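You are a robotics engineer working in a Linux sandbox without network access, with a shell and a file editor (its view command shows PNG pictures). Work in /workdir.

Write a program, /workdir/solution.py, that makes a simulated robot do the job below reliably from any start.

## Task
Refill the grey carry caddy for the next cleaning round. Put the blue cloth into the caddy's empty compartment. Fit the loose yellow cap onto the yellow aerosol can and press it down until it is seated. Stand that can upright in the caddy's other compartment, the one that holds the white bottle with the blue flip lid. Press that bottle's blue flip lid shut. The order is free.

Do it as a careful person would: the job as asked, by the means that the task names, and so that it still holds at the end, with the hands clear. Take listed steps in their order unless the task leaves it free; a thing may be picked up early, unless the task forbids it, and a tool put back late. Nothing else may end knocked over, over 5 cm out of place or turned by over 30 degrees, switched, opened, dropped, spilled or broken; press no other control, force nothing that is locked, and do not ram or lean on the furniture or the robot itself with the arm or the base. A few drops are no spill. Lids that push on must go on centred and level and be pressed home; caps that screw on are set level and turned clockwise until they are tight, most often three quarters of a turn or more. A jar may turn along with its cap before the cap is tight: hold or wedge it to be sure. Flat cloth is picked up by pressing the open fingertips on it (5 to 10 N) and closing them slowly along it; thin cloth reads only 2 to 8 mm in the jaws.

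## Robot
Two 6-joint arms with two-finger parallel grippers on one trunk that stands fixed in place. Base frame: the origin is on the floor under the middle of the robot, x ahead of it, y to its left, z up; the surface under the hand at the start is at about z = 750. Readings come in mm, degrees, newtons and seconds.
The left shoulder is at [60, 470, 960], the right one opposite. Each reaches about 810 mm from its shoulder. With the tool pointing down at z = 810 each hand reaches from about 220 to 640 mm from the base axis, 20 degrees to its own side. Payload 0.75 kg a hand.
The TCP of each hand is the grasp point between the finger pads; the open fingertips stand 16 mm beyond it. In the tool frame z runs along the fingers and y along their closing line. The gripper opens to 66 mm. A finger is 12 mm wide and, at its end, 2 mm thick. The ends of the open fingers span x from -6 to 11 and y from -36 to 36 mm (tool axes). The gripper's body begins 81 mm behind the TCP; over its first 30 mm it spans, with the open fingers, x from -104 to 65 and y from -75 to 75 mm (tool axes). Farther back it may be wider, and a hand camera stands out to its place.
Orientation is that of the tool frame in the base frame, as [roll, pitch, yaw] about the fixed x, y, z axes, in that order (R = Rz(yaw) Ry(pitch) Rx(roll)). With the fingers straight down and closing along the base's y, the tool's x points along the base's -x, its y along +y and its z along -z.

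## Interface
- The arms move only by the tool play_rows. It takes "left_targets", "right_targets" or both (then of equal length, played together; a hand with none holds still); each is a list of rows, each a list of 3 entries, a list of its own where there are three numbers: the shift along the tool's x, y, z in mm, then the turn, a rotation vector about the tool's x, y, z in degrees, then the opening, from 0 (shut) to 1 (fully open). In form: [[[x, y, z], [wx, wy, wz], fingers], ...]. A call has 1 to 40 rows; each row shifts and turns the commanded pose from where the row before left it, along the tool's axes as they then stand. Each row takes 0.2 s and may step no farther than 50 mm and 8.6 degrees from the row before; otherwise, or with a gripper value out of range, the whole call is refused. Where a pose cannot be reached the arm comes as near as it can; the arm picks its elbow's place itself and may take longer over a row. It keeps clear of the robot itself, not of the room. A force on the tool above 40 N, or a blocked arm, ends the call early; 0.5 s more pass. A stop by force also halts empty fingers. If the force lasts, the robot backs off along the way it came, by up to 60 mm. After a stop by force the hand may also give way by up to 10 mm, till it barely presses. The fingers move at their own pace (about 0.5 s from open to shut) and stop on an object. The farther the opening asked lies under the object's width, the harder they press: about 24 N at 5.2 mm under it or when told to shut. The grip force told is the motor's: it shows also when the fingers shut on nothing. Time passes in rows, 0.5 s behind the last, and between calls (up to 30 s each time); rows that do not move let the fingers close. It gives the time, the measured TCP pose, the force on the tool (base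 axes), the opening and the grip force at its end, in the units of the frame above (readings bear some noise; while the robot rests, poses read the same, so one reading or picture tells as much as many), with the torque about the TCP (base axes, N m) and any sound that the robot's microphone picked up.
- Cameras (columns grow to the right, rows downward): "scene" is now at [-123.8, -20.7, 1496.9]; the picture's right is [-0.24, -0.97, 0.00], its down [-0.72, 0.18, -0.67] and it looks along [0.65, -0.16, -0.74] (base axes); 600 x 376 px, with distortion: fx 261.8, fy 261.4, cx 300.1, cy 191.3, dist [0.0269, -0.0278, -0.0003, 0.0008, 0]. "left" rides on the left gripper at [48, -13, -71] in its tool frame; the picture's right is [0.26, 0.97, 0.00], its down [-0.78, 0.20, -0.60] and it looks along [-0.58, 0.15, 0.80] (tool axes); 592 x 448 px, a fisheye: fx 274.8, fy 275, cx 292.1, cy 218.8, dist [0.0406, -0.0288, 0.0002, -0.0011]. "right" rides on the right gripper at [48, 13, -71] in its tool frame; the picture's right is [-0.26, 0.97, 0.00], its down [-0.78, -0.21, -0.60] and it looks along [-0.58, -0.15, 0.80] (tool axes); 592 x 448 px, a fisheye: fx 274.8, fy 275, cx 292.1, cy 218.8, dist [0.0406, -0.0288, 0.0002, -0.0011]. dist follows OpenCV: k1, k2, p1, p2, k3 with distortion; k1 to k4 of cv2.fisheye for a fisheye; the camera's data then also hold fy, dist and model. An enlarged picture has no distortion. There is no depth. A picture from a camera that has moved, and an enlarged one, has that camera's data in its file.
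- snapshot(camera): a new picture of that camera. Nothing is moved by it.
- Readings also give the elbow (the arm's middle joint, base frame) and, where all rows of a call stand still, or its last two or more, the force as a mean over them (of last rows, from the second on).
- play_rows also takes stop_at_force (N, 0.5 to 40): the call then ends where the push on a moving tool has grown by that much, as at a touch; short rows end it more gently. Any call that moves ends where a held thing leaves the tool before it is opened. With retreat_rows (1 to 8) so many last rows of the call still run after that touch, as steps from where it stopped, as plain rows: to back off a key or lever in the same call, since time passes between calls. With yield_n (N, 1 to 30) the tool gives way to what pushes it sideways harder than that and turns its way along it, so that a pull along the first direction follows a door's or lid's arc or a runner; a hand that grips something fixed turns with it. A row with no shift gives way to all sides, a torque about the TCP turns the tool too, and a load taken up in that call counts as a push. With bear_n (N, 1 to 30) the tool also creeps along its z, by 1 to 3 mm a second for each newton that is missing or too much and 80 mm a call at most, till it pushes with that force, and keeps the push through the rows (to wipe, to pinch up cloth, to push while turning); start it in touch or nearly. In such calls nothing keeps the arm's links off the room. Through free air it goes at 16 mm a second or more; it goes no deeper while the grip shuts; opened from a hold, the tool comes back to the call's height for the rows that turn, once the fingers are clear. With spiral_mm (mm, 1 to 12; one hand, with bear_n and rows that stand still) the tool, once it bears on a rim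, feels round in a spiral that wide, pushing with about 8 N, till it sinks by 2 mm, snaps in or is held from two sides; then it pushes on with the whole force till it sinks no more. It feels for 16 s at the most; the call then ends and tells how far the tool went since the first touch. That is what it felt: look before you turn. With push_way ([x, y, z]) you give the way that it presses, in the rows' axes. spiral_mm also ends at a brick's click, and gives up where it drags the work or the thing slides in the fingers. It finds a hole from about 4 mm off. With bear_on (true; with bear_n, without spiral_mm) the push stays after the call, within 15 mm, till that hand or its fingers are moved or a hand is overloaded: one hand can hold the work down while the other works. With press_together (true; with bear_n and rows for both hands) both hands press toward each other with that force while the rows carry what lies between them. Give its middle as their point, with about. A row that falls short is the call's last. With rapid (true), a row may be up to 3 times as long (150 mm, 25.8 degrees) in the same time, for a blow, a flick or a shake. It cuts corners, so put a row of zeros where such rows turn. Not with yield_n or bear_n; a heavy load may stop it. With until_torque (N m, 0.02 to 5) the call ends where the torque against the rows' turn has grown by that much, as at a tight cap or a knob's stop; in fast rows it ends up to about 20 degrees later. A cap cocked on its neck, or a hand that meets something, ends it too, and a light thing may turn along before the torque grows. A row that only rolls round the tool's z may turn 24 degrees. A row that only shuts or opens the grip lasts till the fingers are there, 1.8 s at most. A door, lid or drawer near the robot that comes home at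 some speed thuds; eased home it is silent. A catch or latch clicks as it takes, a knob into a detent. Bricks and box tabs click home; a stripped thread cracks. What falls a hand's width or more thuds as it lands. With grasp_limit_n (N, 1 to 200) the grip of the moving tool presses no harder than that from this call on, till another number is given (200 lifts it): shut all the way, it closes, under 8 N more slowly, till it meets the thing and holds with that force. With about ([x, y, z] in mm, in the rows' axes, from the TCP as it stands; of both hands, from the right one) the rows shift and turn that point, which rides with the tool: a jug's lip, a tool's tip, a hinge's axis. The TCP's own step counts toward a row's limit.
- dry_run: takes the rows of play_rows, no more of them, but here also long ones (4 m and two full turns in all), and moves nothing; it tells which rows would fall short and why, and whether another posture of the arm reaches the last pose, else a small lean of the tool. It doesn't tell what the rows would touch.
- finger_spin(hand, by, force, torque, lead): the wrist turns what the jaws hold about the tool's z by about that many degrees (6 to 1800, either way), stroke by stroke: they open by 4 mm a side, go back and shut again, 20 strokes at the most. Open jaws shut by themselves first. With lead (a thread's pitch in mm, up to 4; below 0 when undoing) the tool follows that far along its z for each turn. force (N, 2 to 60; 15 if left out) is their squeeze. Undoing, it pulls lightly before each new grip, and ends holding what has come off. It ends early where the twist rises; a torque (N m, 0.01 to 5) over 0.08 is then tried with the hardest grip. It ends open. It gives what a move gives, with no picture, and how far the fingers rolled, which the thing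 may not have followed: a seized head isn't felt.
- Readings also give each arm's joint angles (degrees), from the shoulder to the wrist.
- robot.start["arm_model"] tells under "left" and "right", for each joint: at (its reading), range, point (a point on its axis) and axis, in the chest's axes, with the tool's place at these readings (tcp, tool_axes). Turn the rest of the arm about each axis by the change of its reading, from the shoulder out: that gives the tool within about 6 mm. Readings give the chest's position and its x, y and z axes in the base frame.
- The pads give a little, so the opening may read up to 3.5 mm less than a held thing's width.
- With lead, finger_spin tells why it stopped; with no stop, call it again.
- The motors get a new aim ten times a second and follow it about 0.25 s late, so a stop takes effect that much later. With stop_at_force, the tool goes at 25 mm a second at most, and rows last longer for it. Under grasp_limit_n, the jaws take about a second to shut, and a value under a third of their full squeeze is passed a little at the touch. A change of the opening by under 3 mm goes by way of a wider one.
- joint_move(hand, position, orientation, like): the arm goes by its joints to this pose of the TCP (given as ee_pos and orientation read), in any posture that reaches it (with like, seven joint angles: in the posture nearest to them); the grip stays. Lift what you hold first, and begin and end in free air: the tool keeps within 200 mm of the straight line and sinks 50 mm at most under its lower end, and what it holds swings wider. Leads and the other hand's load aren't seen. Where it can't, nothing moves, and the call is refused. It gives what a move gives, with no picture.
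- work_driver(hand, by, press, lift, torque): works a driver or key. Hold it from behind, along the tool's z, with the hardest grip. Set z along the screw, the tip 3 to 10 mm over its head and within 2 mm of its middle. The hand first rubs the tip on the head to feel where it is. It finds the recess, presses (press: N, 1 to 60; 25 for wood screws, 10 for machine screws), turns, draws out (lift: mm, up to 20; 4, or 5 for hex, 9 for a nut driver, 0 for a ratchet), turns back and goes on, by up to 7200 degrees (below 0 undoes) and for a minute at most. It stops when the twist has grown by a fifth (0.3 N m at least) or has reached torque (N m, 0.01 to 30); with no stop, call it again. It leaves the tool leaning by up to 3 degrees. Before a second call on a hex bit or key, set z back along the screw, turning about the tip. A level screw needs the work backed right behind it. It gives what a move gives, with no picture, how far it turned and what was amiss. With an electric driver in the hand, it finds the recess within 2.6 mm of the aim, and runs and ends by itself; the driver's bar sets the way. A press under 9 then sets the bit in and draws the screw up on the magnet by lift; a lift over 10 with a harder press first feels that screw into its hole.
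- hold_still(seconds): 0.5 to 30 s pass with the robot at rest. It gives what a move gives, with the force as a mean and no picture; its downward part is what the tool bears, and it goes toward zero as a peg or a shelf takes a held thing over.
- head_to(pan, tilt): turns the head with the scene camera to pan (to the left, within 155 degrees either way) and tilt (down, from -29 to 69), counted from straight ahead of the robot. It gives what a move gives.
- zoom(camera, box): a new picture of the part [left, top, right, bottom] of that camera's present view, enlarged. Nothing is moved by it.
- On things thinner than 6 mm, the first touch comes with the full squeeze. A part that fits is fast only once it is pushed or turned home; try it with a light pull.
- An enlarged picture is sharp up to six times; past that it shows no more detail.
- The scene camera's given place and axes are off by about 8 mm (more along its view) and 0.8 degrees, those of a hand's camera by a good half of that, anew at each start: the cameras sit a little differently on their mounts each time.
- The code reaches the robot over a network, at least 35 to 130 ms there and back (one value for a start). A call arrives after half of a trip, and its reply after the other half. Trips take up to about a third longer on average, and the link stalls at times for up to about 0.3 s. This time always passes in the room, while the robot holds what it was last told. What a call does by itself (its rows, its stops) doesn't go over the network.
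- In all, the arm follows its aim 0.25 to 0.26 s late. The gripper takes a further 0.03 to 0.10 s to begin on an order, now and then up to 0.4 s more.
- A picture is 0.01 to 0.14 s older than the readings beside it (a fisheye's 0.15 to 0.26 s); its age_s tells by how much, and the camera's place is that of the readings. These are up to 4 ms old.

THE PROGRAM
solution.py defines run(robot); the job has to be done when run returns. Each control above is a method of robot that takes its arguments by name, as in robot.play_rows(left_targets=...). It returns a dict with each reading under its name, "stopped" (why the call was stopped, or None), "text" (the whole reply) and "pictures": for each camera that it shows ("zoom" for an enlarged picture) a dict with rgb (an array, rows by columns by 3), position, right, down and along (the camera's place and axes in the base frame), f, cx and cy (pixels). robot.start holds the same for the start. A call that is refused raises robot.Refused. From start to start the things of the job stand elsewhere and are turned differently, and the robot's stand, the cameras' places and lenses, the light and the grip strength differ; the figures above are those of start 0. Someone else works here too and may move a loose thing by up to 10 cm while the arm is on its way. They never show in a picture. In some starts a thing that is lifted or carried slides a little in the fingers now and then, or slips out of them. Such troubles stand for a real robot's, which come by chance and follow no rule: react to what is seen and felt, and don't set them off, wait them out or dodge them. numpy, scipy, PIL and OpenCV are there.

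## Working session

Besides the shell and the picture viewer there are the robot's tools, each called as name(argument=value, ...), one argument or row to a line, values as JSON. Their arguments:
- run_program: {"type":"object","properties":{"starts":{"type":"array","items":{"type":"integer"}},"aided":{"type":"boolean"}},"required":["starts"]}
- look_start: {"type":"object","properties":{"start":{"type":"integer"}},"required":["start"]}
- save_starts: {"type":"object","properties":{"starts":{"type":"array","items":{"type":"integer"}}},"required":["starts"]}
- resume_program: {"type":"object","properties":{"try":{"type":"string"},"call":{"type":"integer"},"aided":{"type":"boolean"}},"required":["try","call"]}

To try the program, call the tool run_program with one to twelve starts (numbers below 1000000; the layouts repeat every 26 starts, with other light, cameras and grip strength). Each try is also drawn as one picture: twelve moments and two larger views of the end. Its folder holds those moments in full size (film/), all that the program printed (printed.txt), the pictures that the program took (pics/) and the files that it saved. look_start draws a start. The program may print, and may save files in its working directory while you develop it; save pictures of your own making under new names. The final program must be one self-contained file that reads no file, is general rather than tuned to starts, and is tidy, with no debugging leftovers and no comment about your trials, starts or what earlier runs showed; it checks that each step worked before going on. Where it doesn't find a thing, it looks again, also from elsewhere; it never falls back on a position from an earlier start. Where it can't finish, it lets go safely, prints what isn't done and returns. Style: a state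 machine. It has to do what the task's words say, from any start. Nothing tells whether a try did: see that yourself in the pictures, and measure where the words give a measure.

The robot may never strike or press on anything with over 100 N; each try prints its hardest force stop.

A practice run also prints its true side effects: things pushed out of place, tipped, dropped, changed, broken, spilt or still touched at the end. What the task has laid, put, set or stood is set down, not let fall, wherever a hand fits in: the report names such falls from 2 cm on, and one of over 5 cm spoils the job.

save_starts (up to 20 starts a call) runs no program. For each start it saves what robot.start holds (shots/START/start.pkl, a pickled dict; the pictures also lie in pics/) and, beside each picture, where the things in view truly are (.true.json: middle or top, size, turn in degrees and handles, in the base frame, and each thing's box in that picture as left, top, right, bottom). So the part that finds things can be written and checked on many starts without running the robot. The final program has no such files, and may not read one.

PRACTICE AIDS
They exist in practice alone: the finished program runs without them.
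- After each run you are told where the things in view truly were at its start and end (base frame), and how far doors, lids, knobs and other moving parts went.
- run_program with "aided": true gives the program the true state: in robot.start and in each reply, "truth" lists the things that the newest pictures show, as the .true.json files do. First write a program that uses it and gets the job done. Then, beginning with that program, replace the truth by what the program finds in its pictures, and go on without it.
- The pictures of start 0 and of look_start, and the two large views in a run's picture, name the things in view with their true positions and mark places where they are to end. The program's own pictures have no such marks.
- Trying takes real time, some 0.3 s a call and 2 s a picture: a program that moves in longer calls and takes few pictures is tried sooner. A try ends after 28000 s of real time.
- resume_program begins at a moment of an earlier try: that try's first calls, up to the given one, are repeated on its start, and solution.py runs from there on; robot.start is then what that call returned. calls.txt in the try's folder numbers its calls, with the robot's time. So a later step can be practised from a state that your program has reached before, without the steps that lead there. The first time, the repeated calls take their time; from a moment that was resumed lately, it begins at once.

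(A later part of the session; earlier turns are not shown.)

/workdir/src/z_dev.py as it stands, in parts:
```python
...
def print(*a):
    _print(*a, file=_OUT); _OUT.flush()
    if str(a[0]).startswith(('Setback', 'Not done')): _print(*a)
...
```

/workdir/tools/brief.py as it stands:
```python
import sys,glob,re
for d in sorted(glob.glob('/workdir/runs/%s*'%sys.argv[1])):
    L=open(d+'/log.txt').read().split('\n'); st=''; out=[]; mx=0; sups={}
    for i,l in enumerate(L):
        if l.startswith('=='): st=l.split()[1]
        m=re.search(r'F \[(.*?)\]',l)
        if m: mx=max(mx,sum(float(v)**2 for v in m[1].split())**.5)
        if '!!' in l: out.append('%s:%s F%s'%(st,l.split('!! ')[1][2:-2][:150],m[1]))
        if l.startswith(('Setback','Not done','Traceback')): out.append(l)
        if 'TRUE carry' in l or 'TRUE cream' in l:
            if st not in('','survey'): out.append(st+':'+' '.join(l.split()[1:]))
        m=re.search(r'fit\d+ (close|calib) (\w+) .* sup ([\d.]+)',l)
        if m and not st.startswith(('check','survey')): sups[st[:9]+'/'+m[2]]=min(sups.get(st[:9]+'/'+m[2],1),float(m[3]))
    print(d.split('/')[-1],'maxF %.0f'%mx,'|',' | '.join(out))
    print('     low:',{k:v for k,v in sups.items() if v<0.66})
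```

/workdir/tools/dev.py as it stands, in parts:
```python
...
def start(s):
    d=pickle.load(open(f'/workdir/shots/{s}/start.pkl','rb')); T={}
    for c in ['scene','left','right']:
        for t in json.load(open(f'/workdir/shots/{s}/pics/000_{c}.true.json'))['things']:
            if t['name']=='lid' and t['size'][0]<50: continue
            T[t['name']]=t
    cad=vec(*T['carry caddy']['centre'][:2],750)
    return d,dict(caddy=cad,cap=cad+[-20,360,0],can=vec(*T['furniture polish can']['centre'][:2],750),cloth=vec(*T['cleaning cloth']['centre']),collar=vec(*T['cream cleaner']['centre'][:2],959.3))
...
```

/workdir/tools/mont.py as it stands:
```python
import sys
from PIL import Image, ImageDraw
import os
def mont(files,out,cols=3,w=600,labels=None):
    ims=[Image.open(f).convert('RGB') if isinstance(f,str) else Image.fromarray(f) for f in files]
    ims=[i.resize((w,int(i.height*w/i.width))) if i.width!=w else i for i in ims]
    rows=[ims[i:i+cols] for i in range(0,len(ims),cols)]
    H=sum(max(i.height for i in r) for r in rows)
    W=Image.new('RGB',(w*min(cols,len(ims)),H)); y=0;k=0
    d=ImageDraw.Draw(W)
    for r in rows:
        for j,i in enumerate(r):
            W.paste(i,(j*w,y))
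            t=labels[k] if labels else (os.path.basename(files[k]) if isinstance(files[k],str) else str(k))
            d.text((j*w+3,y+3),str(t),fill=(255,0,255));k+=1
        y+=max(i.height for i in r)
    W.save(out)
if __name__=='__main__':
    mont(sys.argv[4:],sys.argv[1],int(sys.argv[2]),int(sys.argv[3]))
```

```bash
cd /workdir && python3 tools/brief.py 026; for s in 57 63; do echo "--- $s"; awk '/== pick_can/{c++} c==1' runs/026_start$s/log.txt | grep -v plan_can | head -32 | cut -c1-190; done
```

```text
026_start57 maxF 27 | shut_lid:heard: click F5 0 6 | fit_cap:heard: snap F 3  0 14 | Setback in pick_can: the capped can is not between the fingers.
     low: {'pick_can/capped_can': 0.44, 'stand_can/capped_can': 0.37}
026_start58 maxF 30 | shut_lid:cream cleaner [ 498. -250. 857.] tilt 0 | shut_lid:heard: click F6 1 4 | fit_cap:heard: snap F 4 -3 17
     low: {'pick_cap/fingers': 0.49, 'bring_cap/can': 0.65, 'fit_cap/can': 0.58, 'pick_can/capped_can': 0.52}
026_start59 maxF 26 | shut_lid:heard: click F4 0 6 | fit_cap:heard: snap F 2  0 18
     low: {'pick_can/capped_can': 0.52}
026_start60 maxF 28 | shut_lid:cream cleaner [ 498. -200. 857.] tilt 0 | shut_lid:heard: click F9 2 4 | fit_cap:heard: snap F 2 -1 17
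     low: {'pick_can/capped_can': 0.59, 'stand_can/seated_cap': 0.6}
026_start61 maxF 38 | shut_lid:cream cleaner [ 498. -250. 857.] tilt 0 | shut_lid:carry caddy [ 440. -140. 856.] tilt 0 | shut_lid:heard: click F 4 -1  6 | fit_cap:heard: snap F 1 -2 16 | Setback in stand_can: the can was not seen in the fingers. | recover:stops so far: 1, the hardest at 40 N', 'stopped in row 2 (left hand): the force on the tool passed its limit at 40 N (the readings are from after the  F0 0 0 | Setback in recover: the left arm was stopped on its way down. | recover:stops so far: 1, the hardest at 40 N F3 1 4 | recover:stops so far: 1, the hardest at 40 N F3 2 4 | recover:stops so far: 1, the hardest at 40 N F 0  0 10 | recover:stops so far: 1, the hardest at 40 N F-2  1 14 | recover:stops so far: 1, the hardest at 40 N F 1  2 19 | recover:stops so far: 1, the hardest at 40 N F-1  3 25 | recover:stops so far: 1, the hardest at 40 N F-2  3  9 | recover:stops so far: 1, the hardest at 40 N F-2 -1  0 | recover:stops so far: 1, the hardest at 40 N F-1  1  0 | survey:stops so far: 1, the hardest at 40 N F-10  -2   1 | survey:stops so far: 1, the hardest at 40 N F-1  0 -9 | survey:stops so far: 1, the hardest at 40 N F 1  0 -9 | pick_can:stops so far: 1, the hardest at 40 N F2 0 5 | pick_can:stops so far: 1, the hardest at 40 N F4 2 5 | pick_can:stops so far: 1, the hardest at 40 N F-12  -2   1 | pick_can:stops so far: 1, the hardest at 40 N F3 1 5 | pick_can:stops so far: 1, the hardest at 40 N F5 1 5 | pick_can:stops so far: 1, the hardest at 40 N F11 -2 -8 | pick_can:stops so far: 1, the hardest at 40 N F10 -1 -2 | pick_can:stops so far: 1, the hardest at 40 N F 9  0 -2 | pick_can:stops so far: 1, the hardest at 40 N F -1  -1 -12 | stand_can:stops so far: 1, the hardest at 40 N F-18   9  -5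 | stand_can:stops so far: 1, the hardest at 40 N F-19  10  -3 | stand_can:stops so far: 1, the hardest at 40 N F-22  15  -5 | stand_can:stops so far: 1, the hardest at 40 N F 6 -3  2 | stand_can:stops so far: 1, the hardest at 40 N F2 0 2 | stand_can:stops so far: 1, the hardest at 40 N F 7 -2  1 | stand_can:stops so far: 1, the hardest at 40 N F2 0 2 | stand_can:stops so far: 1, the hardest at 40 N F0 1 2 | stand_can:stops so far: 1, the hardest at 40 N F2 1 2 | stand_can:stops so far: 1, the hardest at 40 N F 4 -1  3 | stand_can:stops so far: 1, the hardest at 40 N F-1  2  4 | stand_can:stops so far: 1, the hardest at 40 N F 1 -1  6 | stand_can:stops so far: 1, the hardest at 40 N F 3 -2  5 | stand_can:stops so far: 1, the hardest at 40 N F 16 -10   0 | stand_can:stops so far: 1, the hardest at 40 N F-10   6   1 | stand_can:stops so far: 1, the hardest at 40 N F1 1 1 | survey:stops so far: 1, the hardest at 40 N F 17 -11  -6 | survey:stops so far: 1, the hardest at 40 N F 0 -1 -7 | survey:stops so far: 1, the hardest at 40 N F9 1 7
     low: {'pick_can/capped_can': 0.62, 'stand_can/capped_can': 0.27}
026_start62 maxF 28 | shut_lid:cream cleaner [ 498. -250. 857.] tilt 0 | shut_lid:carry caddy [ 440. -140. 856.] tilt 0 | shut_lid:heard: click F 0 -2  6 | pick_cloth:stopped in row 12 (right hand): the held thing left the tool; the commanded pose is now the measured one F2 0 5 | fit_cap:heard: snap F 8 -9 17
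     low: {'pick_can/capped_can': 0.47, 'stand_can/capped_can': 0.65}
026_start63 maxF 29 | shut_lid:cream cleaner [ 498. -200. 857.] tilt 0 | shut_lid:heard: click F 4 -1  6 | fit_cap:heard: snap F 1 -4 17 | Setback in pick_can: the capped can is not between the fingers.
     low: {'pick_can/capped_can': 0.43}
026_start64 maxF 24 | shut_lid:carry caddy [ 390. -140. 856.] tilt 0 | shut_lid:heard: click F4 0 6 | fit_cap:heard: snap F 0  1 14
     low: {'pick_can/capped_can': 0.57}
026_start65 maxF 24 | shut_lid:cream cleaner [ 448. -200. 857.] tilt 0 | shut_lid:carry caddy [390. -90. 856.] tilt 0 | shut_lid:heard: click F7 0 4 | fit_cap:heard: snap F 4 -4 14
     low: {'stand_can/capped_can': 0.61}
026_start66 maxF 24 | shut_lid:heard: click F5 0 5 | fit_cap:heard: snap F 4 -3 19
     low: {'stand_can/seated_cap': 0.64}
026_start67 maxF 29 | shut_lid:cream cleaner [ 498. -150. 857.] tilt 0 | shut_lid:heard: click F15  4  2 | stow_cloth:carry caddy [437. -41. 856.] tilt 0 | stow_cloth:cream cleaner [ 496. -151. 857.] tilt 0 | fit_cap:heard: snap F 1 -3 12
     low: {}
026_start68 maxF 23 | shut_lid:cream cleaner [ 448. -200. 857.] tilt 0 | shut_lid:carry caddy [390. -90. 856.] tilt 0 | shut_lid:heard: click F10  2  3 | fit_cap:heard: snap F 1  0 22
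     low: {'pick_can/capped_can': 0.57}
--- 57
== pick_can 160s
   chose [-100   63] merit 135.5
   #113 170s l24 [277.9, 408.5, 1016.1] [-177   63   80] F [3 0 5] g 66.0  
      fit50 wide capped_can [248.2 299.9 748.7] tilt [ 0.2  1.5 -0. ] sup 0.72 vis 1.00 moved [0. 0. 0.]
      fit51 close capped_can [247.3 305.8 749.5] tilt [1.5 1.9 0. ] sup 0.90 vis 0.69 moved [-0.9  5.9  0.8]
   #116 175s l5 [275.9, 401.5, 956.8] [-176   62   84] F [4 5 6] g 66.0  
      fit52 wide capped_can [257.2 291.1 752.3] tilt [-1.4 -0.6  0. ] sup 0.88 vis 0.81 moved [0. 0. 0.]
      fit53 close capped_can [257.2 288.9 752.9] tilt [-2.1 -0.6  0. ] sup 0.72 vis 0.80 moved [-0.  -2.2  0.6]
   #119 178s l5 [267.8, 356.3, 933.2] [-177   64   82] F [4 3 7] g 66.0  
   #120 179s l2 [266.4, 356.7, 931.8] [-177   64   82] F [5 1 6] g 66.0  
      fit54 wide capped_can [257.9 296.2 750.6] tilt [-0.1 -0.3  0. ] sup 0.87 vis 0.78 moved [0. 0. 0.]
      fit55 close capped_can [258.1 296.1 750.7] tilt [-0.1 -0.3  0. ] sup 0.71 vis 0.78 moved [ 0.2 -0.1  0. ]
   #123 183s l9 [260.6, 299.6, 903.6] [-179   64   81] F [5 2 8] g 66.0  
   #124 184s l2 [258.7, 299.5, 904.6] [-179   64   81] F [12  2 -8] g 66.0  
      fit56 close capped_can [259.8 298.6 749.9] tilt [-0.  0.  0.] sup 0.44 vis 0.73 moved [ 2.8  2.1 -0.7]
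Setback in pick_can: the capped can is not between the fingers.
== recover 184s
   #126 185s l1 [258.3, 299.5, 904.5] [-179   64   81] F [11  2 -7] g 66.0  
== survey 185s
   #127 188s l11 [274.2, 400.7, 952.7] [-176   64   83] F [-10  -7   0] g 66.0  
   #128 189s l5 [272.3, 400.6, 1015.1] [-177   64   83] F [  0  -3 -11] g 66.0  
   #129 195s l24 [279.7, 503.2, 1133.4] [-179    2 -179] F [ -1   1 -10] g 66.0  
      fit57 close caddy [386.  -92.7 750. ] tilt [0.  0.  0.5] sup 0.71 vis 1.00 moved [-0.1  0.1  0. ]
== check_lid 195s
      fit58 wide flip_top [ 446.3 -203.3  959.3] tilt [-0.  -0.1  0.5] sup 0.93 vis 1.00 moved [0. 0. 0.]
      fit59 wide flip_top [ 456.4 -206.9  959.2] tilt [-0.  -0.   0.5] sup 0.32 vis 1.00 moved [0. 0. 0.]
      fit60 wide flip_top [ 456.4 -206.9  959.2] tilt [-0.  -0.   0.5] sup 0.36 vis 1.00 moved [0. 0. 0.]
   -> None {'caddy': array([386. , -92.7, 750. ]), 'top': array([ 445.2, -203. ,  960.3]), 'can': array([261.1, 302.4, 750. ]), 'cap': array([365.9, 268.5, 750. ])} 0
== check_cloth 195s
      cloth in 869 out 0  
   -> None {'caddy': array([386. , -92.7, 750. ]), 'top': array([ 445.2, -203. ,  960.3]), 'can': array([261.1, 302.4, 750. ]), 'cap': array([365.9, 268.5, 750. ])} 0
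== check_can 195s
--- 63
== pick_can 159s
   chose [-100   70] merit 119.4
   #117 168s l22 [271.0, 243.0, 1014.9] [-178   69   80] F [3 2 8] g 66.0  
      fit51 wide capped_can [256.7 126.9 745.1] tilt [-1.2  0.1  0. ] sup 0.66 vis 0.86 moved [0. 0. 0.]
      fit52 close capped_can [257.  128.8 745.3] tilt [0.5 0.2 0. ] sup 0.89 vis 0.66 moved [0.2 1.9 0.1]
   #120 174s l7 [277.8, 236.5, 937.2] [-179   70   81] F [4 2 6] g 66.0  
      fit53 wide capped_can [256.8 127.8 745.5] tilt [ 0.9 -0.1  0. ] sup 0.86 vis 0.79 moved [0. 0. 0.]
      fit54 close capped_can [256.4 127.7 746.1] tilt [0.7 0.  0. ] sup 0.81 vis 0.76 moved [-0.5 -0.1  0.6]
   #123 177s l5 [267.6, 190.6, 921.7] [-178   69   82] F [-10   7   4] g 66.0  
   #124 178s l2 [269.2, 189.7, 922.5] [-179   69   81] F [-10   5   2] g 66.0  
      fit55 wide capped_can [256.7 125.5 747.3] tilt [ 0. -0.  0.] sup 0.79 vis 0.75 moved [0. 0. 0.]
      fit56 close capped_can [256.7 125.4 747.4] tilt [0.1 0.  0. ] sup 0.72 vis 0.75 moved [ 0.  -0.1  0.1]
   #127 182s l9 [257.9, 128.6, 899.5] [-179   69   81] F [-8  8  6] g 66.0  
      fit57 close capped_can [256.5 126.4 746.8] tilt [-0. -0.  0.] sup 0.43 vis 0.71 moved [-0.3  1.3 -0.7]
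Setback in pick_can: the capped can is not between the fingers.
== recover 182s
   #129 183s l1 [258.4, 128.2, 899.8] [-179   69   81] F [-8  7  4] g 66.0  
== survey 183s
   #130 186s l11 [279.6, 234.1, 940.6] [-180   69   81] F [  0  -2 -10] g 66.0  
   #131 188s l5 [278.1, 235.1, 1011.7] [-180   69   81] F [ -2  -2 -10] g 66.0  
   #132 193s l23 [281.3, 502.8, 1129.4] [-179    0 -180] F [  0   0 -10] g 66.0  
      fit58 close caddy [433.7 -85.2 749.9] tilt [-0.1 -0.   0.3] sup 0.74 vis 1.00 moved [-0.  -0.1 -0.1]
== check_lid 193s
      fit59 wide flip_top [ 493.7 -195.1  959.7] tilt [-0.  -0.1  0.3] sup 0.89 vis 1.00 moved [0. 0. 0.]
      fit60 wide flip_top [ 505.4 -198.8  958.8] tilt [-0.  -0.   0.3] sup 0.35 vis 1.00 moved [0. 0. 0.]
      fit61 wide flip_top [ 505.4 -198.8  958.9] tilt [-0.  -0.   0.3] sup 0.34 vis 1.00 moved [0. 0. 0.]
   -> None {'caddy': array([433.7, -85.2, 750. ]), 'top': array([ 493. , -194.9,  960.3]), 'can': array([255.2, 133.4, 750. ]), 'cap': array([414.9, 275.9, 750. ])} 0
== check_cloth 193s
      cloth in 947 out 0  
   -> None {'caddy': array([433.7, -85.2, 750. ]), 'top': array([ 493. , -194.9,  960.3]), 'can': array([255.2, 133.4, 750. ]), 'cap': array([414.9, 275.9, 750. ])} 0
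== check_can 193s
      fit62 wide capped_can [254.6 133.6 749.5] tilt [-0.1 -0.2  0. ] sup 0.62 vis 1.00 moved [0. 0. 0.]
```

```bash
cd /workdir && awk '/== pick_can/{c++} c>=1' runs/026_start61/log.txt | grep -v plan_can | head -90 | cut -c1-200
```

```text
== pick_can 148s
   chose [-120   70] merit 105.0
   #112 158s l25 [305.5, 347.5, 1012.8] [180  69  60] F [3 0 4] g 66.0  
      fit50 wide capped_can [244.2 242.1 748.7] tilt [0.  1.2 0. ] sup 0.73 vis 0.87 moved [0. 0. 0.]
      fit51 close capped_can [247.3 243.3 748.6] tilt [0.2 0.3 0. ] sup 0.88 vis 0.66 moved [ 3.1  1.2 -0.1]
   #115 163s l6 [303.6, 339.0, 941.2] [-179   70   61] F [2 2 5] g 66.0  
      fit52 wide capped_can [246.2 240.4 747.7] tilt [0.2 0.3 0. ] sup 0.74 vis 0.80 moved [0. 0. 0.]
      fit53 close capped_can [246.  240.1 748. ] tilt [0.2 0.3 0. ] sup 0.68 vis 0.78 moved [-0.2 -0.4  0.2]
   #118 165s l5 [281.5, 295.7, 923.1] [-178   70   62] F [5 1 4] g 66.0  
      fit54 wide capped_can [248.3 239.8 748.8] tilt [-0.  -0.1  0. ] sup 0.87 vis 0.76 moved [0. 0. 0.]
      fit55 close capped_can [248.3 240.3 748.5] tilt [-0.  -0.2  0. ] sup 0.73 vis 0.75 moved [-0.   0.5 -0.4]
   #121 169s l9 [252.3, 244.0, 899.7] [-178   70   62] F [4 1 5] g 66.0  
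   #122 170s l2 [249.9, 243.3, 900.8] [-179   70   61] F [12 -1 -8] g 66.0  
      fit56 close capped_can [248.2 241.4 748.3] tilt [-0.1 -0.   0. ] sup 0.62 vis 0.72 moved [ 0.4  0.9 -0.2]
   #124 172s l2 [249.2, 242.6, 901.2] [-179   70   61] F [ 8  0 -2] g 55.7  
   #125 172s l1 [249.1, 242.6, 901.2] [-179   70   61] F [ 9 -1 -2] g 55.2  
         TRUE furniture polish can [246. 237. 937.] tilt 0
         TRUE lid [ 246.  237. 1029.] tilt 0
   #126 175s l10 [247.2, 240.8, 1039.9] [-178   69   61] F [  4  -2 -11] g 55.7  
== stand_can 175s
      fit57 close caddy [ 431.7 -137.6  750.2] tilt [ 0.1 -0.   0.2] sup 0.70 vis 1.00 moved [0.  0.1 0.2]
         TRUE furniture polish can [496.  93. 933.] tilt 1
         TRUE lid [ 497.   93. 1026.] tilt 1
   #128 180s l18 [496.0, 95.8, 1035.9] [-177   69   88] F [-19   9  -4] g 55.7  
      fit58 wide capped_can [482.4  94.5 879.6] tilt [-0.2  0.7 25. ] sup 0.35 vis 1.00 moved [0. 0. 0.]
      fit59 close capped_can [486.   95.3 876.3] tilt [ 0.1  0.6 25. ] sup 0.27 vis 1.00 moved [ 3.6  0.7 -3.3]
Setback in stand_can: the can was not seen in the fingers.
== recover 180s
         TRUE furniture polish can [252. 236. 943.] tilt 1
         TRUE lid [ 251.  237. 1035.] tilt 1
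   #131 186s l23 [252.0, 240.9, 1045.6] [178  70  59] F [12 -6 -4] g 55.7  
         TRUE furniture polish can [251. 236. 848.] tilt 0
         TRUE lid [252. 235. 940.] tilt 0
   #132 190s l16 [252.7, 238.8, 944.4] [177  72  58] F [ 0  2 32] g 55.9  
   #133 190s l2 [253.0, 240.9, 926.7] [179  70  60] F [ 2 -2 34] g 56.1  
   #134 191s l2 [252.8, 241.1, 925.5] [178  70  59] F [ 3 -1 38] g 55.9  
   #135 192s l2 [252.8, 240.9, 925.6] [179  70  59] F [0 0 0] g 55.9  !! ['stops so far: 1, the hardest at 40 N', 'stopped in row 2 (left hand): the force on the tool passed its limit at 40 N (the rea
Setback in recover: the left arm was stopped on its way down.
== recover 192s
         TRUE furniture polish can [246. 241. 960.] tilt 1
         TRUE lid [ 247.  240. 1052.] tilt 1
   #136 195s l11 [248.9, 244.4, 1037.9] [-178   70   62] F [3 1 4] g 55.9  !! ['stops so far: 1, the hardest at 40 N']
         TRUE furniture polish can [247. 238. 848.] tilt 1
         TRUE lid [248. 237. 940.] tilt 1
   #137 199s l15 [249.0, 241.6, 926.3] [-178   70   61] F [3 2 4] g 55.9  !! ['stops so far: 1, the hardest at 40 N']
   #138 200s l2 [249.3, 241.5, 925.8] [-178   70   62] F [ 0  0 10] g 55.9  !! ['stops so far: 1, the hardest at 40 N']
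   #139 201s l2 [249.8, 240.7, 926.0] [-178   70   62] F [-2  1 14] g 55.9  !! ['stops so far: 1, the hardest at 40 N']
   #140 202s l2 [249.7, 240.1, 925.8] [-178   71   63] F [ 1  2 19] g 55.9  !! ['stops so far: 1, the hardest at 40 N']
   #141 202s l2 [249.4, 239.9, 925.7] [-178   71   63] F [-1  3 25] g 55.9  !! ['stops so far: 1, the hardest at 40 N']
         TRUE lid [248. 234. 940.] tilt 1
   #142 203s l2 [249.6, 239.4, 926.1] [-177   71   63] F [-2  3  9] g 55.9  !! ['stops so far: 1, the hardest at 40 N']
   #143 205s l1 [249.5, 239.3, 926.2] [-177   72   63] F [-2 -1  0] g 55.9  !! ['stops so far: 1, the hardest at 40 N']
         TRUE lid [246. 239. 940.] tilt 0
   #144 206s l3 [249.4, 239.3, 926.3] [-177   72   63] F [-1  1  0] g 66.0  !! ['stops so far: 1, the hardest at 40 N']
== survey 206s
   #145 208s l7 [283.9, 296.5, 950.8] [-178   72   62] F [-10  -2   1] g 66.0  !! ['stops so far: 1, the hardest at 40 N']
   #146 210s l5 [283.8, 296.8, 1012.2] [-177   72   64] F [-1  0 -9] g 66.0  !! ['stops so far: 1, the hardest at 40 N']
   #147 216s l26 [277.4, 500.9, 1129.0] [-180    0  180] F [ 1  0 -9] g 66.0  !! ['stops so far: 1, the hardest at 40 N']
      fit60 close caddy [ 431.6 -137.7  750.2] tilt [ 0.1 -0.   0.2] sup 0.72 vis 1.00 moved [-0.1 -0.1  0.2]
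== check_lid 216s
      fit61 wide flip_top [ 492.  -248.9  959. ] tilt [-0.  -0.1  0.2] sup 0.91 vis 1.00 moved [0. 0. 0.]
      fit62 wide flip_top [ 503.  -253.4  958.8] tilt [-0.  -0.   0.2] sup 0.34 vis 1.00 moved [0. 0. 0.]
      fit63 wide flip_top [ 503.  -253.4  958.9] tilt [-0.  -0.   0.2] sup 0.34 vis 1.00 moved [0. 0. 0.]
   -> None {'caddy': array([ 431.6, -137.7,  750. ]), 'top': array([ 490.3, -248.3,  960.4]), 'can': array([244.8, 246.3, 750. ]), 'cap': array([414.1, 223.3, 750. ])} 0
== check_cloth 216s
      cloth in 847 out 0  
   -> None {'caddy': array([ 431.6, -137.7,  750. ]), 'top': array([ 490.3, -248.3,  960.4]), 'can': array([244.8, 246.3, 750. ]), 'cap': array([414.1, 223.3, 750. ])} 0
== check_can 216s
      fit64 wide capped_can [238.3 241.3 749.5] tilt [ 0.1 -0.3  0. ] sup 0.61 vis 1.00 moved [0. 0. 0.]
      fit65 close capped_can [239.7 242.4 748. ] tilt [ 0.1 -0.2  0. ] sup 0.70 vis 1.00 moved [ 1.4  1.  -1.5]
      fit66 close seated_cap [236.9 238.  751.8] tilt [-0.6 -0.2  0. ] sup 0.71 vis 1.00 moved [-2.8 -4.3  3.8]
   -> pick_can {'caddy': array([ 431.6, -137.7,  750. ]), 'top': array([ 490.3, -248.3,  960.4]), 'can': array([239.7, 242.4, 750. ]), 'cap': array([414.1, 223.3, 750. ])} 0
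== pick_can 216s
   chose [-120   70] merit 104.9
   #155 225s l25 [298.1, 338.3, 1011.6] [-176   70   62] F [2 0 5] g 66.0  !! ['stops so far: 1, the hardest at 40 N']
      fit67 wide capped_can [239.5 240.3 748.7] tilt [0.7 1.1 0. ] sup 0.76 vis 0.87 moved [0. 0. 0.]
      fit68 close capped_can [242.9 240.4 748.5] tilt [0.5 0.1 0. ] sup 0.94 vis 0.66 moved [ 3.4  0.2 -0.3]
   #158 231s l6 [297.6, 332.8, 941.1] [-180   70   60] F [4 2 5] g 66.0  !! ['stops so far: 1, the hardest at 40 N']
   #159 232s l2 [301.2, 335.2, 940.2] [-179   69   61] F [-12  -2   1] g 66.0  !! ['stops so far: 1, the hardest at 40 N']
      fit69 wide capped_can [240.7 234.4 749.2] tilt [-0.6  0.5  0. ] sup 0.77 vis 0.80 moved [0. 0. 0.]
      fit70 close capped_can [239.9 234.  749.4] tilt [-0.8  0.7  0. ] sup 0.71 vis 0.78 moved [-0.8 -0.4  0.3]
   #162 234s l5 [276.6, 293.2, 923.8] [-179   71   61] F [3 1 5] g 66.0  !! ['stops so far: 1, the hardest at 40 N']
      fit71 wide capped_can [242.5 236.3 747.6] tilt [ 0.  -0.1  0. ] sup 0.86 vis 0.76 moved [0. 0. 0.]
      fit72 close capped_can [242.9 237.1 747.5] tilt [ 0.  -0.2  0. ] sup 0.82 vis 0.75 moved [ 0.3  0.8 -0. ]
   #165 238s l9 [247.5, 238.8, 900.5] [-179   71   61] F [5 1 5] g 66.0  !! ['stops so far: 1, the hardest at 40 N']
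   #166 239s l2 [245.1, 239.7, 899.5] [-179   70   61] F [11 -2 -8] g 66.0  !! ['stops so far: 1, the hardest at 40 N']
      fit73 close capped_can [242.9 238.1 747.2] tilt [-0. -0.  0.] sup 0.62 vis 0.72 moved [ 0.7  1.1 -0.5]
   #168 240s l2 [244.9, 239.7, 899.6] [-179   70   61] F [10 -1 -2] g 55.9  !! ['stops so far: 1, the hardest at 40 N']
   #169 241s l1 [244.8, 239.7, 899.6] [-179   70   61] F [ 9  0 -2] g 55.7  !! ['stops so far: 1, the hardest at 40 N']
         TRUE furniture polish can [244. 241. 985.] tilt 1
```

```bash
cd /workdir && python3 - <<'E'
import sys,pickle,glob,cv2,numpy as np
sys.path.insert(0,'/workdir/tools')
from mont import mont
ims=[];lab=[]
for run,idx in (('026_start57',[56]),('026_start63',[57]),('026_start61',[56,58,59]),):
    L=pickle.load(open('runs/'+run+'/fits.pkl','rb'))
    for i in idx:
        f=L[i]
        for v in f['views'][-1:]:
            im=np.ascontiguousarray(np.clip(v['view']['rgb']*1.3,0,255).astype(np.uint8))
            for (u,w),ok,k in zip(v['uv'],v['ok'],v['seen']):
                if abs(u)<5000 and abs(w)<5000: cv2.circle(im,(int(u*16),int(w*16)),26,(0,255,0) if ok and k else (255,0,0) if k else (0,100,255),-1,cv2.LINE_AA,4)
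            ims.append(im); lab.append('%s %d %s %.2f'%(run[-2:],i,f['name'],f['support']))
mont(ims,'/workdir/view/a.png',3,560,lab)
E
grep -n "stand_can" -A12 runs/026_start57/log.txt | cut -c1-170 | head -30; grep -n "== pick_cloth" -A14 runs/026_start62/log.txt | cut -c1-200
```

```text
239:== stand_can 222s
240-      fit71 close caddy [385.9 -92.8 750. ] tilt [0.  0.  0.5] sup 0.72 vis 1.00 moved [-0.  -0.1 -0. ]
241-      plan_can tilt 63 merit 37.8 (-105, (66, 118))
242-         TRUE furniture polish can [454. 138. 990.] tilt 2
243-         TRUE lid [ 456.  141. 1082.] tilt 2
244-   #153 227s l16 [452.3, 139.2, 1037.0] [-176   64   79] F [-20   7  -6] g 56.2  
245-      fit72 wide capped_can [441.9 131.6 897.5] tilt [-1.8  0.5 -4.1] sup 0.75 vis 1.00 moved [0. 0. 0.]
246-      fit73 close capped_can [441.8 131.4 897.6] tilt [-1.8  0.5 -4.1] sup 0.66 vis 1.00 moved [-0.1 -0.2  0.2]
247-      fit74 close capped_can [453.1 134.  907.7] tilt [-2.   0.5 -4.1] sup 0.44 vis 1.00 moved [-6.1 -2.   3.3]
248-      fit75 close capped_can [445.7 130.8 863.5] tilt [-2.   0.5 -4.1] sup 0.37 vis 1.00 moved [ 5.1  1.  -4.3]
249-         TRUE furniture polish can [462. 139. 984.] tilt 1
250-         TRUE lid [ 463.  139. 1076.] tilt 1
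251-   #158 230s l2 [459.7, 138.7, 1030.6] [-177   62   78] F [-20   6  -6] g 56.2  
46:== pick_cloth 34s
47-   chose [90] merit 60.0
48-   #32 39s r17 [372.7, -575.9, 1043.2] [179   0 -90] F [-10   4  -4] g 65.8  
49-   #33 42s r12 [370.6, -496.4, 787.4] [180   0 -89] F [ 2 -2  6] g 65.8  
50-   #34 43s r2 [368.9, -498.6, 785.6] [-180    0  -90] F [0 0 6] g 65.8  
51-      cloth in 14 out 5823 [ 233. -637.  750.] [ 497. -370.  750.]
52-   #36 45s r8 [370.4, -499.0, 767.9] [-180    0  -90] F [-2  0 20] g 65.8 {'bear_n': 7} 
53-   #37 47s r8 [370.3, -499.0, 768.0] [-180    0  -90] F [-1  0 14] g 65.8 {'bear_n': 7} 
54-         TRUE cleaning cloth [ 371. -503.  756.] tilt 0
55-   #38 53s r14 [371.2, -499.3, 768.5] [-179    0  -90] F [2 0 5] g 12.4 {'bear_n': 7} !! ['stopped in row 12 (right hand): the held thing left the tool; the commanded pose is now the measured one']
56-         TRUE cleaning cloth [ 368. -503.  767.] tilt 0
57-   #39 54s r5 [369.1, -499.2, 806.5] [-180    0  -90] F [  0   1 -11] g 4.0  
58-         TRUE cleaning cloth [ 369. -505. 1010.] tilt 0
59-   #40 58s r17 [368.3, -499.7, 1090.2] [-180    0  -90] F [-11   2 -10] g 4.0  
60-== stow_cloth 58s
```

View /workdir/view/a.png

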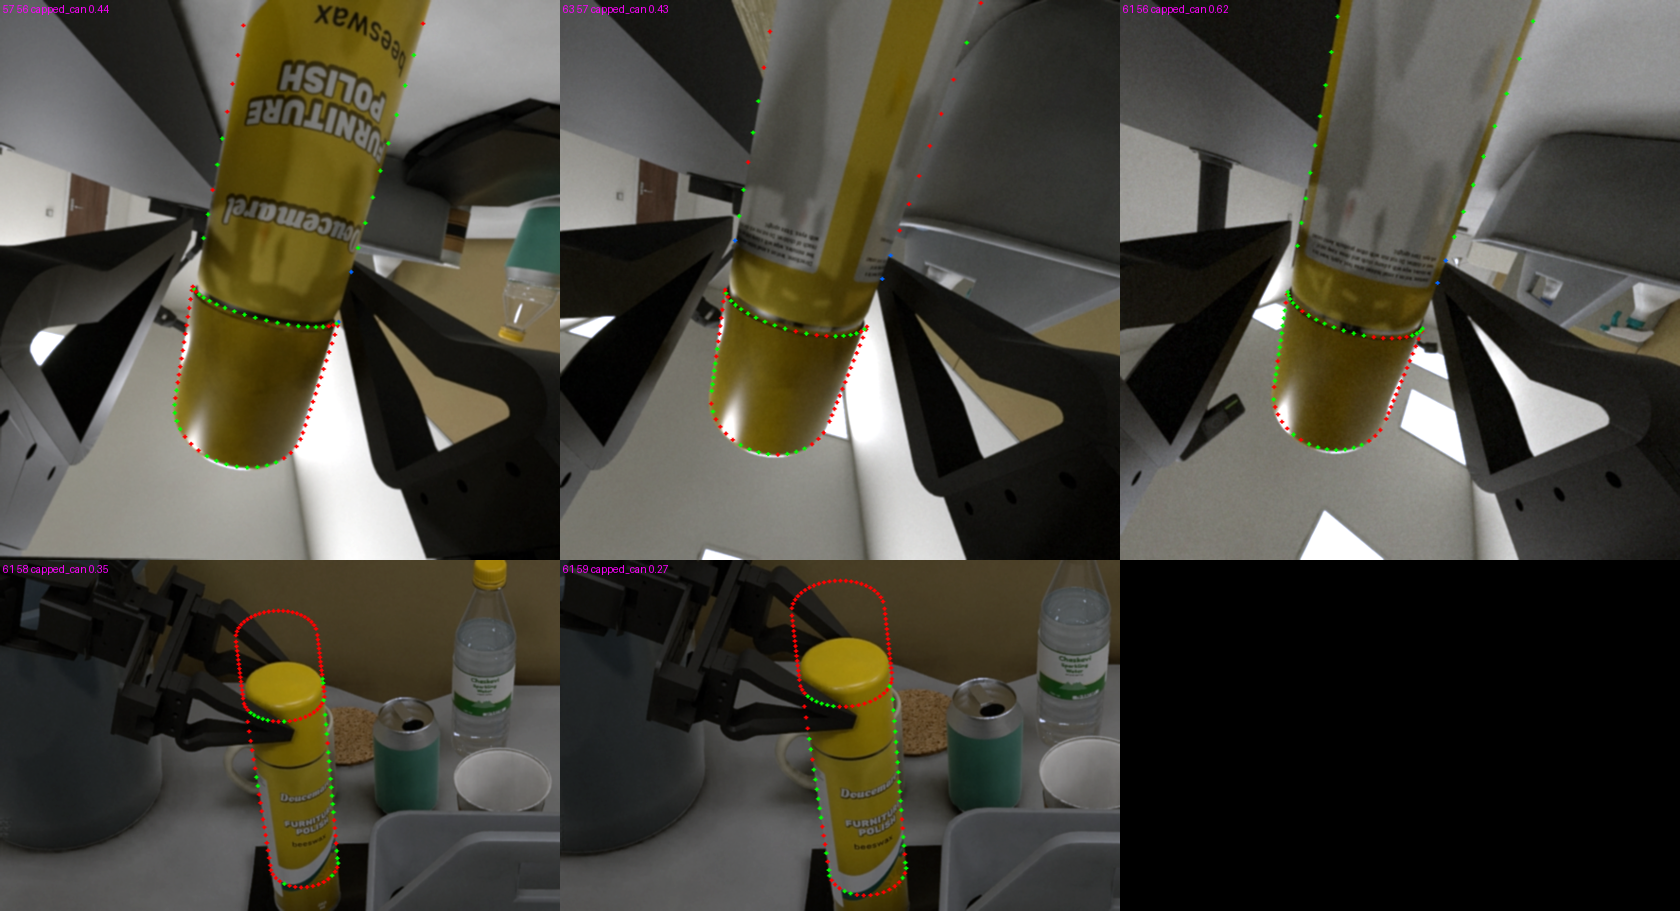

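```bash
cd /workdir && ls runs/026_start61; sed -n 120,130p runs/026_start61/calls.txt | cut -c1-260; for r in 022_start49 022_start55; do echo $r; awk '/== pick_can/{c++} c==1' runs/$r/log.txt | grep -v plan_can | grep -E "#|TRUE|chose" | sed -n '1p;6,16p' | cut -c1-170; done; python3 - <<'E'
import pickle
d=pickle.load(open('/workdir/shots/0/start.pkl','rb'))
print(d['arm_model']['left']['range'])
E
```

```text
calls.txt
film
film.png
fits.pkl
log.txt
pics
printed.txt
solution.py
120 165.8 s zoom
121 168.9 s play_rows
122 169.8 s play_rows
123 169.9 s zoom
124 171.6 s play_rows
125 172.4 s play_rows
126 174.9 s play_rows
127 175.0 s zoom
128 179.9 s play_rows
129 180.0 s zoom
130 180.2 s zoom
022_start49
   chose [-100   63] merit 132.5
   #120 174s l9 [247.5, 209.2, 901.5] [-177   62   83] F [-8  5  4] g 65.9  
   #122 176s l2 [246.9, 212.9, 900.2] [-176   62   83] F [11 -4 -8] g 65.9  
   #123 178s l2 [246.4, 213.3, 900.5] [-176   62   83] F [ 9 -1 -2] g 56.6  
   #124 179s l1 [246.4, 213.3, 900.6] [-176   62   83] F [ 2 -2 -3] g 56.6  
         TRUE lid [248. 207. 940.] tilt 0
   #125 182s l10 [247.6, 215.0, 1037.7] [-178   62   82] F [2 2 7] g 0.0  !! ['stopped in row 10 (left hand): the held thing left the tool; the commanded pose is now the 
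   #126 184s l1 [247.6, 215.0, 1037.5] [-178   62   82] F [-3  1  1] g 65.9  
   #127 189s l22 [279.5, 500.8, 1123.8] [ 180   -3 -180] F [ -9  -3 -12] g 65.9  
022_start55
   chose [-120   70] merit 103.8
   #120 162s l9 [223.6, 166.3, 898.9] [-170   68   69] F [4 1 5] g 66.0  
   #121 162s l2 [222.3, 166.1, 897.8] [-170   68   69] F [5 0 6] g 66.0  
   #123 164s l2 [221.6, 166.1, 897.3] [-170   68   69] F [3 1 5] g 56.2  
   #124 165s l1 [221.5, 166.0, 897.3] [-170   68   69] F [2 2 5] g 55.9  
         TRUE furniture polish can [221. 169. 955.] tilt 2
         TRUE lid [ 224.  168. 1047.] tilt 2
   #125 168s l10 [219.1, 165.4, 1033.4] [-169   68   70] F [  0   0 -14] g 53.8  
         TRUE furniture polish can [376. 114. 849.] tilt 2
         TRUE lid [375. 118. 941.] tilt 3
   #127 172s l18 [438.7, 96.5, 1034.6] [-170   66   92] F [18 -8 -1] g 0.0  !! ['stopped in row 16 (left hand): the held thing left the tool; the commanded pose is now th
         TRUE furniture polish can [377. 110. 847.] tilt 0
[[-175.0, 175.0], [-104.0, 70.0], [0.0, 0.0], [2.0, 178.0], [-175.0, 175.0], [-105.0, 126.0], [-175.0, 175.0]]
```

```bash
cd /workdir && for d in runs/026_* runs/022_*; do echo -n "$(basename $d) "; awk '/== pick_can/{c++} c==1' $d/log.txt | grep -v plan_can | awk '/== stand_can/{exit} /chose/{printf "%s %s | ", $2,$3} /^   #/{ if ($0 !~ /g 6[56]/) {match($0,/g [0-9.]+/); printf "%s ", substr($0,RSTART,RLENGTH)} } /TRUE furn/{printf " z=%s", $7 $8}'; echo; done
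```

```text
026_start57 [-100 63] | 
026_start58 [-100 70] |  z=848.]tiltg 55.9 g 55.9  z=950.]tiltg 54.7 
026_start59 [-100 63] | g 56.2 g 56.0  z=988.]tiltg 56.0 
026_start60 [-110 70] | g 55.9 g 55.7  z=986.]tiltg 55.7 
026_start61 [-120 70] | g 55.7 g 55.2  z=937.]tiltg 55.7 
026_start62 [-90 70] |  z=848.]tilt z=849.]tiltg 55.6 g 55.4  z=974.]tiltg 55.4 
026_start63 [-100 70] | 
026_start64 [-110 70] | g 55.9 g 55.6  z=984.]tiltg 55.6 
026_start65 [-90 63] |  z=848.]tiltg 56.1 g 56.1  z=982.]tiltg 56.1 
026_start66 [-100 49] | g 56.5 g 56.1  z=985.]tiltg 56.1 
026_start67 [-110 63] | g 56.2 g 56.0  z=989.]tiltg 56.0 
026_start68 [-110 63] | g 56.1 g 55.8  z=982.]tiltg 55.8 
022_start43 [-100 56] | g 56.4 g 56.1  z=983.]tiltg 56.1 
022_start45 [-110 70] | g 55.8 g 55.4  z=985.]tiltg 55.4 
022_start46 [-100 70] | g 56.0 g 55.6  z=986.]tiltg 55.6 
022_start48 [-70 49] | g 56.3 g 56.0  z=939.]tiltg 55.1 
022_start49 [-100 63] | g 56.6 g 56.6 g 0.0 
022_start50 [-100 70] |  z=848.]tiltg 53.8 g 53.3  z=984.]tiltg 53.3 
022_start51 [-110 63] | g 56.1 g 56.1  z=984.]tiltg 56.1 
022_start52 [-80 56] | g 56.2 g 55.8  z=984.]tiltg 55.8 
022_start53 [-90 70] | g 56.2 g 55.8  z=980.]tiltg 55.8 
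022_start54 [-100 70] | g 56.1  z=848.]tiltg 55.9  z=981.]tiltg 55.9 
022_start55 [-120 70] | g 56.2 g 55.9  z=955.]tiltg 53.8 
022_start56 [-110 70] |  z=848.]tilt z=848.]tiltg 56.2 g 55.9  z=992.]tiltg 55.9 
```

```bash
cd /workdir && for r in 026_start58 022_start48 026_start62; do echo $r; awk '/== pick_can/{c++} c>=1' runs/$r/log.txt | grep -v plan_can | awk '/g 5[0-9]/{f=1} f' | awk '/== survey/{exit} {print}' | grep -v "TRUE lid" | cut -c1-150 | head -24; done
```

```text
026_start58
   #120 176s l2 [310.7, 249.7, 904.9] [-179   71   81] F [6 0 4] g 55.9  
   #121 177s l1 [310.5, 249.7, 904.7] [-180   71   80] F [-4 -2  4] g 55.9  
         TRUE furniture polish can [305. 252. 950.] tilt 2
   #122 179s l10 [312.8, 252.7, 1042.6] [-180   70   81] F [  1  -2 -13] g 54.7  
== stand_can 179s
      fit59 close caddy [ 444.3 -146.1  750. ] tilt [ 0.  -0.  -0.1] sup 0.77 vis 1.00 moved [ 0.1 -0.   0. ]
         TRUE furniture polish can [506.  81. 945.] tilt 2
   #124 184s l16 [512.4, 85.6, 1038.7] [-178   71   92] F [-19  10  -4] g 54.7  
      fit60 wide capped_can [499.8  75.4 855.8] tilt [0.8 0.3 9.5] sup 0.70 vis 0.97 moved [0. 0. 0.]
      fit61 close capped_can [501.9  75.5 854.2] tilt [0.8 0.3 9.5] sup 0.68 vis 1.00 moved [ 2.1  0.1 -1.6]
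         TRUE furniture polish can [516.  90. 972.] tilt 2
   #127 186s l5 [523.1, 95.9, 1065.6] [-176   71   94] F [  0  -1 -12] g 54.7  
         TRUE furniture polish can [515.  91. 982.] tilt 1
   #128 187s l2 [520.1, 96.5, 1075.9] [-179   72   90] F [  4  -2 -10] g 54.7  
      fit62 close caddy [ 444.2 -146.   750.1] tilt [ 0.  -0.  -0.2] sup 0.79 vis 1.00 moved [-0.1  0.   0.1]
         TRUE furniture polish can [515. -12. 991.] tilt 0
   #130 190s l10 [518.2, -4.6, 1085.6] [179  72  88] F [-24  16  -8] g 54.7  
         TRUE furniture polish can [516. -12. 981.] tilt 1
   #131 191s l2 [520.0, -5.9, 1075.7] [-179   72   91] F [-19  12  -6] g 54.7  
      fit63 wide seated_cap [509.8 -17.2 891.2] tilt [-0.   0.   9.5] sup 0.74 vis 1.00 moved [0. 0. 0.]
      fit64 close seated_cap [510.1 -17.3 891. ] tilt [-0.   0.   9.5] sup 0.68 vis 1.00 moved [ 0.3 -0.  -0.2]
         TRUE furniture polish can [515. -22. 910.] tilt 0
   #134 194s l9 [519.7, -16.9, 1004.7] [180  71  89] F [ 5 -1  3] g 54.7  
         TRUE furniture polish can [514. -23. 859.] tilt 1
022_start48
   #120 167s l2 [377.1, 238.2, 898.2] [173  47 105] F [-8  3  2] g 56.3  
   #121 168s l1 [377.2, 238.2, 898.2] [173  47 105] F [-7  2  4] g 56.0  
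         TRUE furniture polish can [378. 241. 939.] tilt 1
   #122 170s l10 [377.3, 237.9, 1034.4] [173  46 106] F [  2  -3 -13] g 55.1  
== stand_can 170s
      fit58 close caddy [376.2 -39.3 749.8] tilt [-0.1  0.  -0. ] sup 0.76 vis 1.00 moved [-0.2  0.1 -0.2]
         TRUE furniture polish can [447. 201. 951.] tilt 2
   #124 174s l9 [445.1, 193.3, 1043.6] [176  44  68] F [-19   6  -9] g 55.1  
      fit59 wide capped_can [425.1 202.7 861.2] tilt [  2.    0.4 -39.4] sup 0.66 vis 0.94 moved [0. 0. 0.]
      fit60 close capped_can [426.2 203.  860.3] tilt [  2.    0.4 -39.4] sup 0.58 vis 1.00 moved [ 1.1  0.3 -0.9]
         TRUE furniture polish can [463. 193. 981.] tilt 1
   #127 176s l4 [461.9, 187.3, 1073.7] [176  46  68] F [-22   7 -12] g 55.1  
      fit61 close caddy [376.1 -39.2 749.9] tilt [-0.1  0.  -0. ] sup 0.77 vis 1.00 moved [-0.1  0.  -0.1]
         TRUE furniture polish can [462.  92. 981.] tilt 1
   #129 179s l10 [461.3, 85.2, 1074.4] [176  46  67] F [-22  14 -11] g 55.1  
      fit62 wide seated_cap [439.7  92.5 890.9] tilt [  0.2   0.1 -39.8] sup 0.68 vis 1.00 moved [0. 0. 0.]
      fit63 close seated_cap [439.7  92.6 891. ] tilt [  0.2   0.1 -39.8] sup 0.62 vis 1.00 moved [-0.   0.1  0.1]
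         TRUE furniture polish can [468.  77. 912.] tilt 1
   #132 181s l9 [465.3, 71.2, 1004.8] [175  46  66] F [3 0 4] g 55.1  
         TRUE furniture polish can [465.  77. 859.] tilt 1
   #133 184s l8 [462.4, 71.3, 951.1] [175  46  67] F [ 4 -1  3] g 55.1  
         TRUE furniture polish can [465.  77. 856.] tilt 1
   #134 185s l2 [462.4, 71.3, 948.6] [176  46  67] F [-1  2  2] g 55.1  
         TRUE furniture polish can [465.  77. 853.] tilt 1
026_start62
   #130 177s l2 [370.2, 123.2, 911.1] [164  72  75] F [ 2 -1 -2] g 55.6  
   #131 178s l1 [370.4, 123.2, 911.2] [164  72  75] F [ 2 -1 -3] g 55.4  
         TRUE furniture polish can [348. 119. 974.] tilt 5
   #132 180s l10 [369.0, 125.2, 1046.9] [164  71  74] F [ -1  -2 -13] g 55.4  
== stand_can 180s
      fit58 close caddy [ 436.6 -135.2  750. ] tilt [ 0. -0.  0.] sup 0.73 vis 1.00 moved [-0. -0. -0.]
         TRUE furniture polish can [489.  91. 967.] tilt 7
   #134 184s l9 [506.6, 96.9, 1044.7] [164  71  70] F [-20   7  -6] g 55.4  
      fit59 wide capped_can [476.  104.  877.9] tilt [ 5.9  0.5 -4.9] sup 0.55 vis 0.94 moved [0. 0. 0.]
      fit60 close capped_can [482.  106.2 874. ] tilt [ 6.3  0.5 -4.9] sup 0.67 vis 1.00 moved [ 6.   2.2 -3.9]
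      fit61 close capped_can [481.7 106.  874.3] tilt [ 6.3  0.5 -4.9] sup 0.66 vis 1.00 moved [ 4.9  8.6 -2.5]
      fit62 close capped_can [480.8 105.9 874.9] tilt [ 6.3  0.5 -4.9] sup 0.65 vis 0.94 moved [-7.5  0.8 -9.6]
         TRUE furniture polish can [509.  89. 981.] tilt 2
   #139 186s l4 [526.6, 103.6, 1060.1] [153  76  59] F [-21   7  -4] g 55.4  
      fit63 close caddy [ 436.6 -135.2  749.9] tilt [ 0. -0.  0.] sup 0.77 vis 1.00 moved [-0.   0.  -0.1]
         TRUE furniture polish can [510. -11. 977.] tilt 2
   #141 190s l10 [526.4, 3.0, 1059.6] [154  77  60] F [-23  15  -5] g 55.4  
      fit64 wide seated_cap [497.   -6.8 887. ] tilt [-0.2  0.3 -5.2] sup 0.73 vis 1.00 moved [0. 0. 0.]
      fit65 close seated_cap [497.2  -6.9 886.8] tilt [-0.2  0.3 -5.2] sup 0.70 vis 1.00 moved [ 0.3 -0.1 -0.3]
         TRUE furniture polish can [512. -21. 909.] tilt 2
   #144 193s l8 [532.0, -7.1, 989.3] [155  76  62] F [ 8 -3  1] g 55.4  
         TRUE furniture polish can [507. -22. 868.] tilt 2
   #145 194s l7 [529.5, -7.4, 945.6] [153  77  60] F [ 6 -2  2] g 55.4  
         TRUE furniture polish can [506. -22. 857.] tilt 3
```

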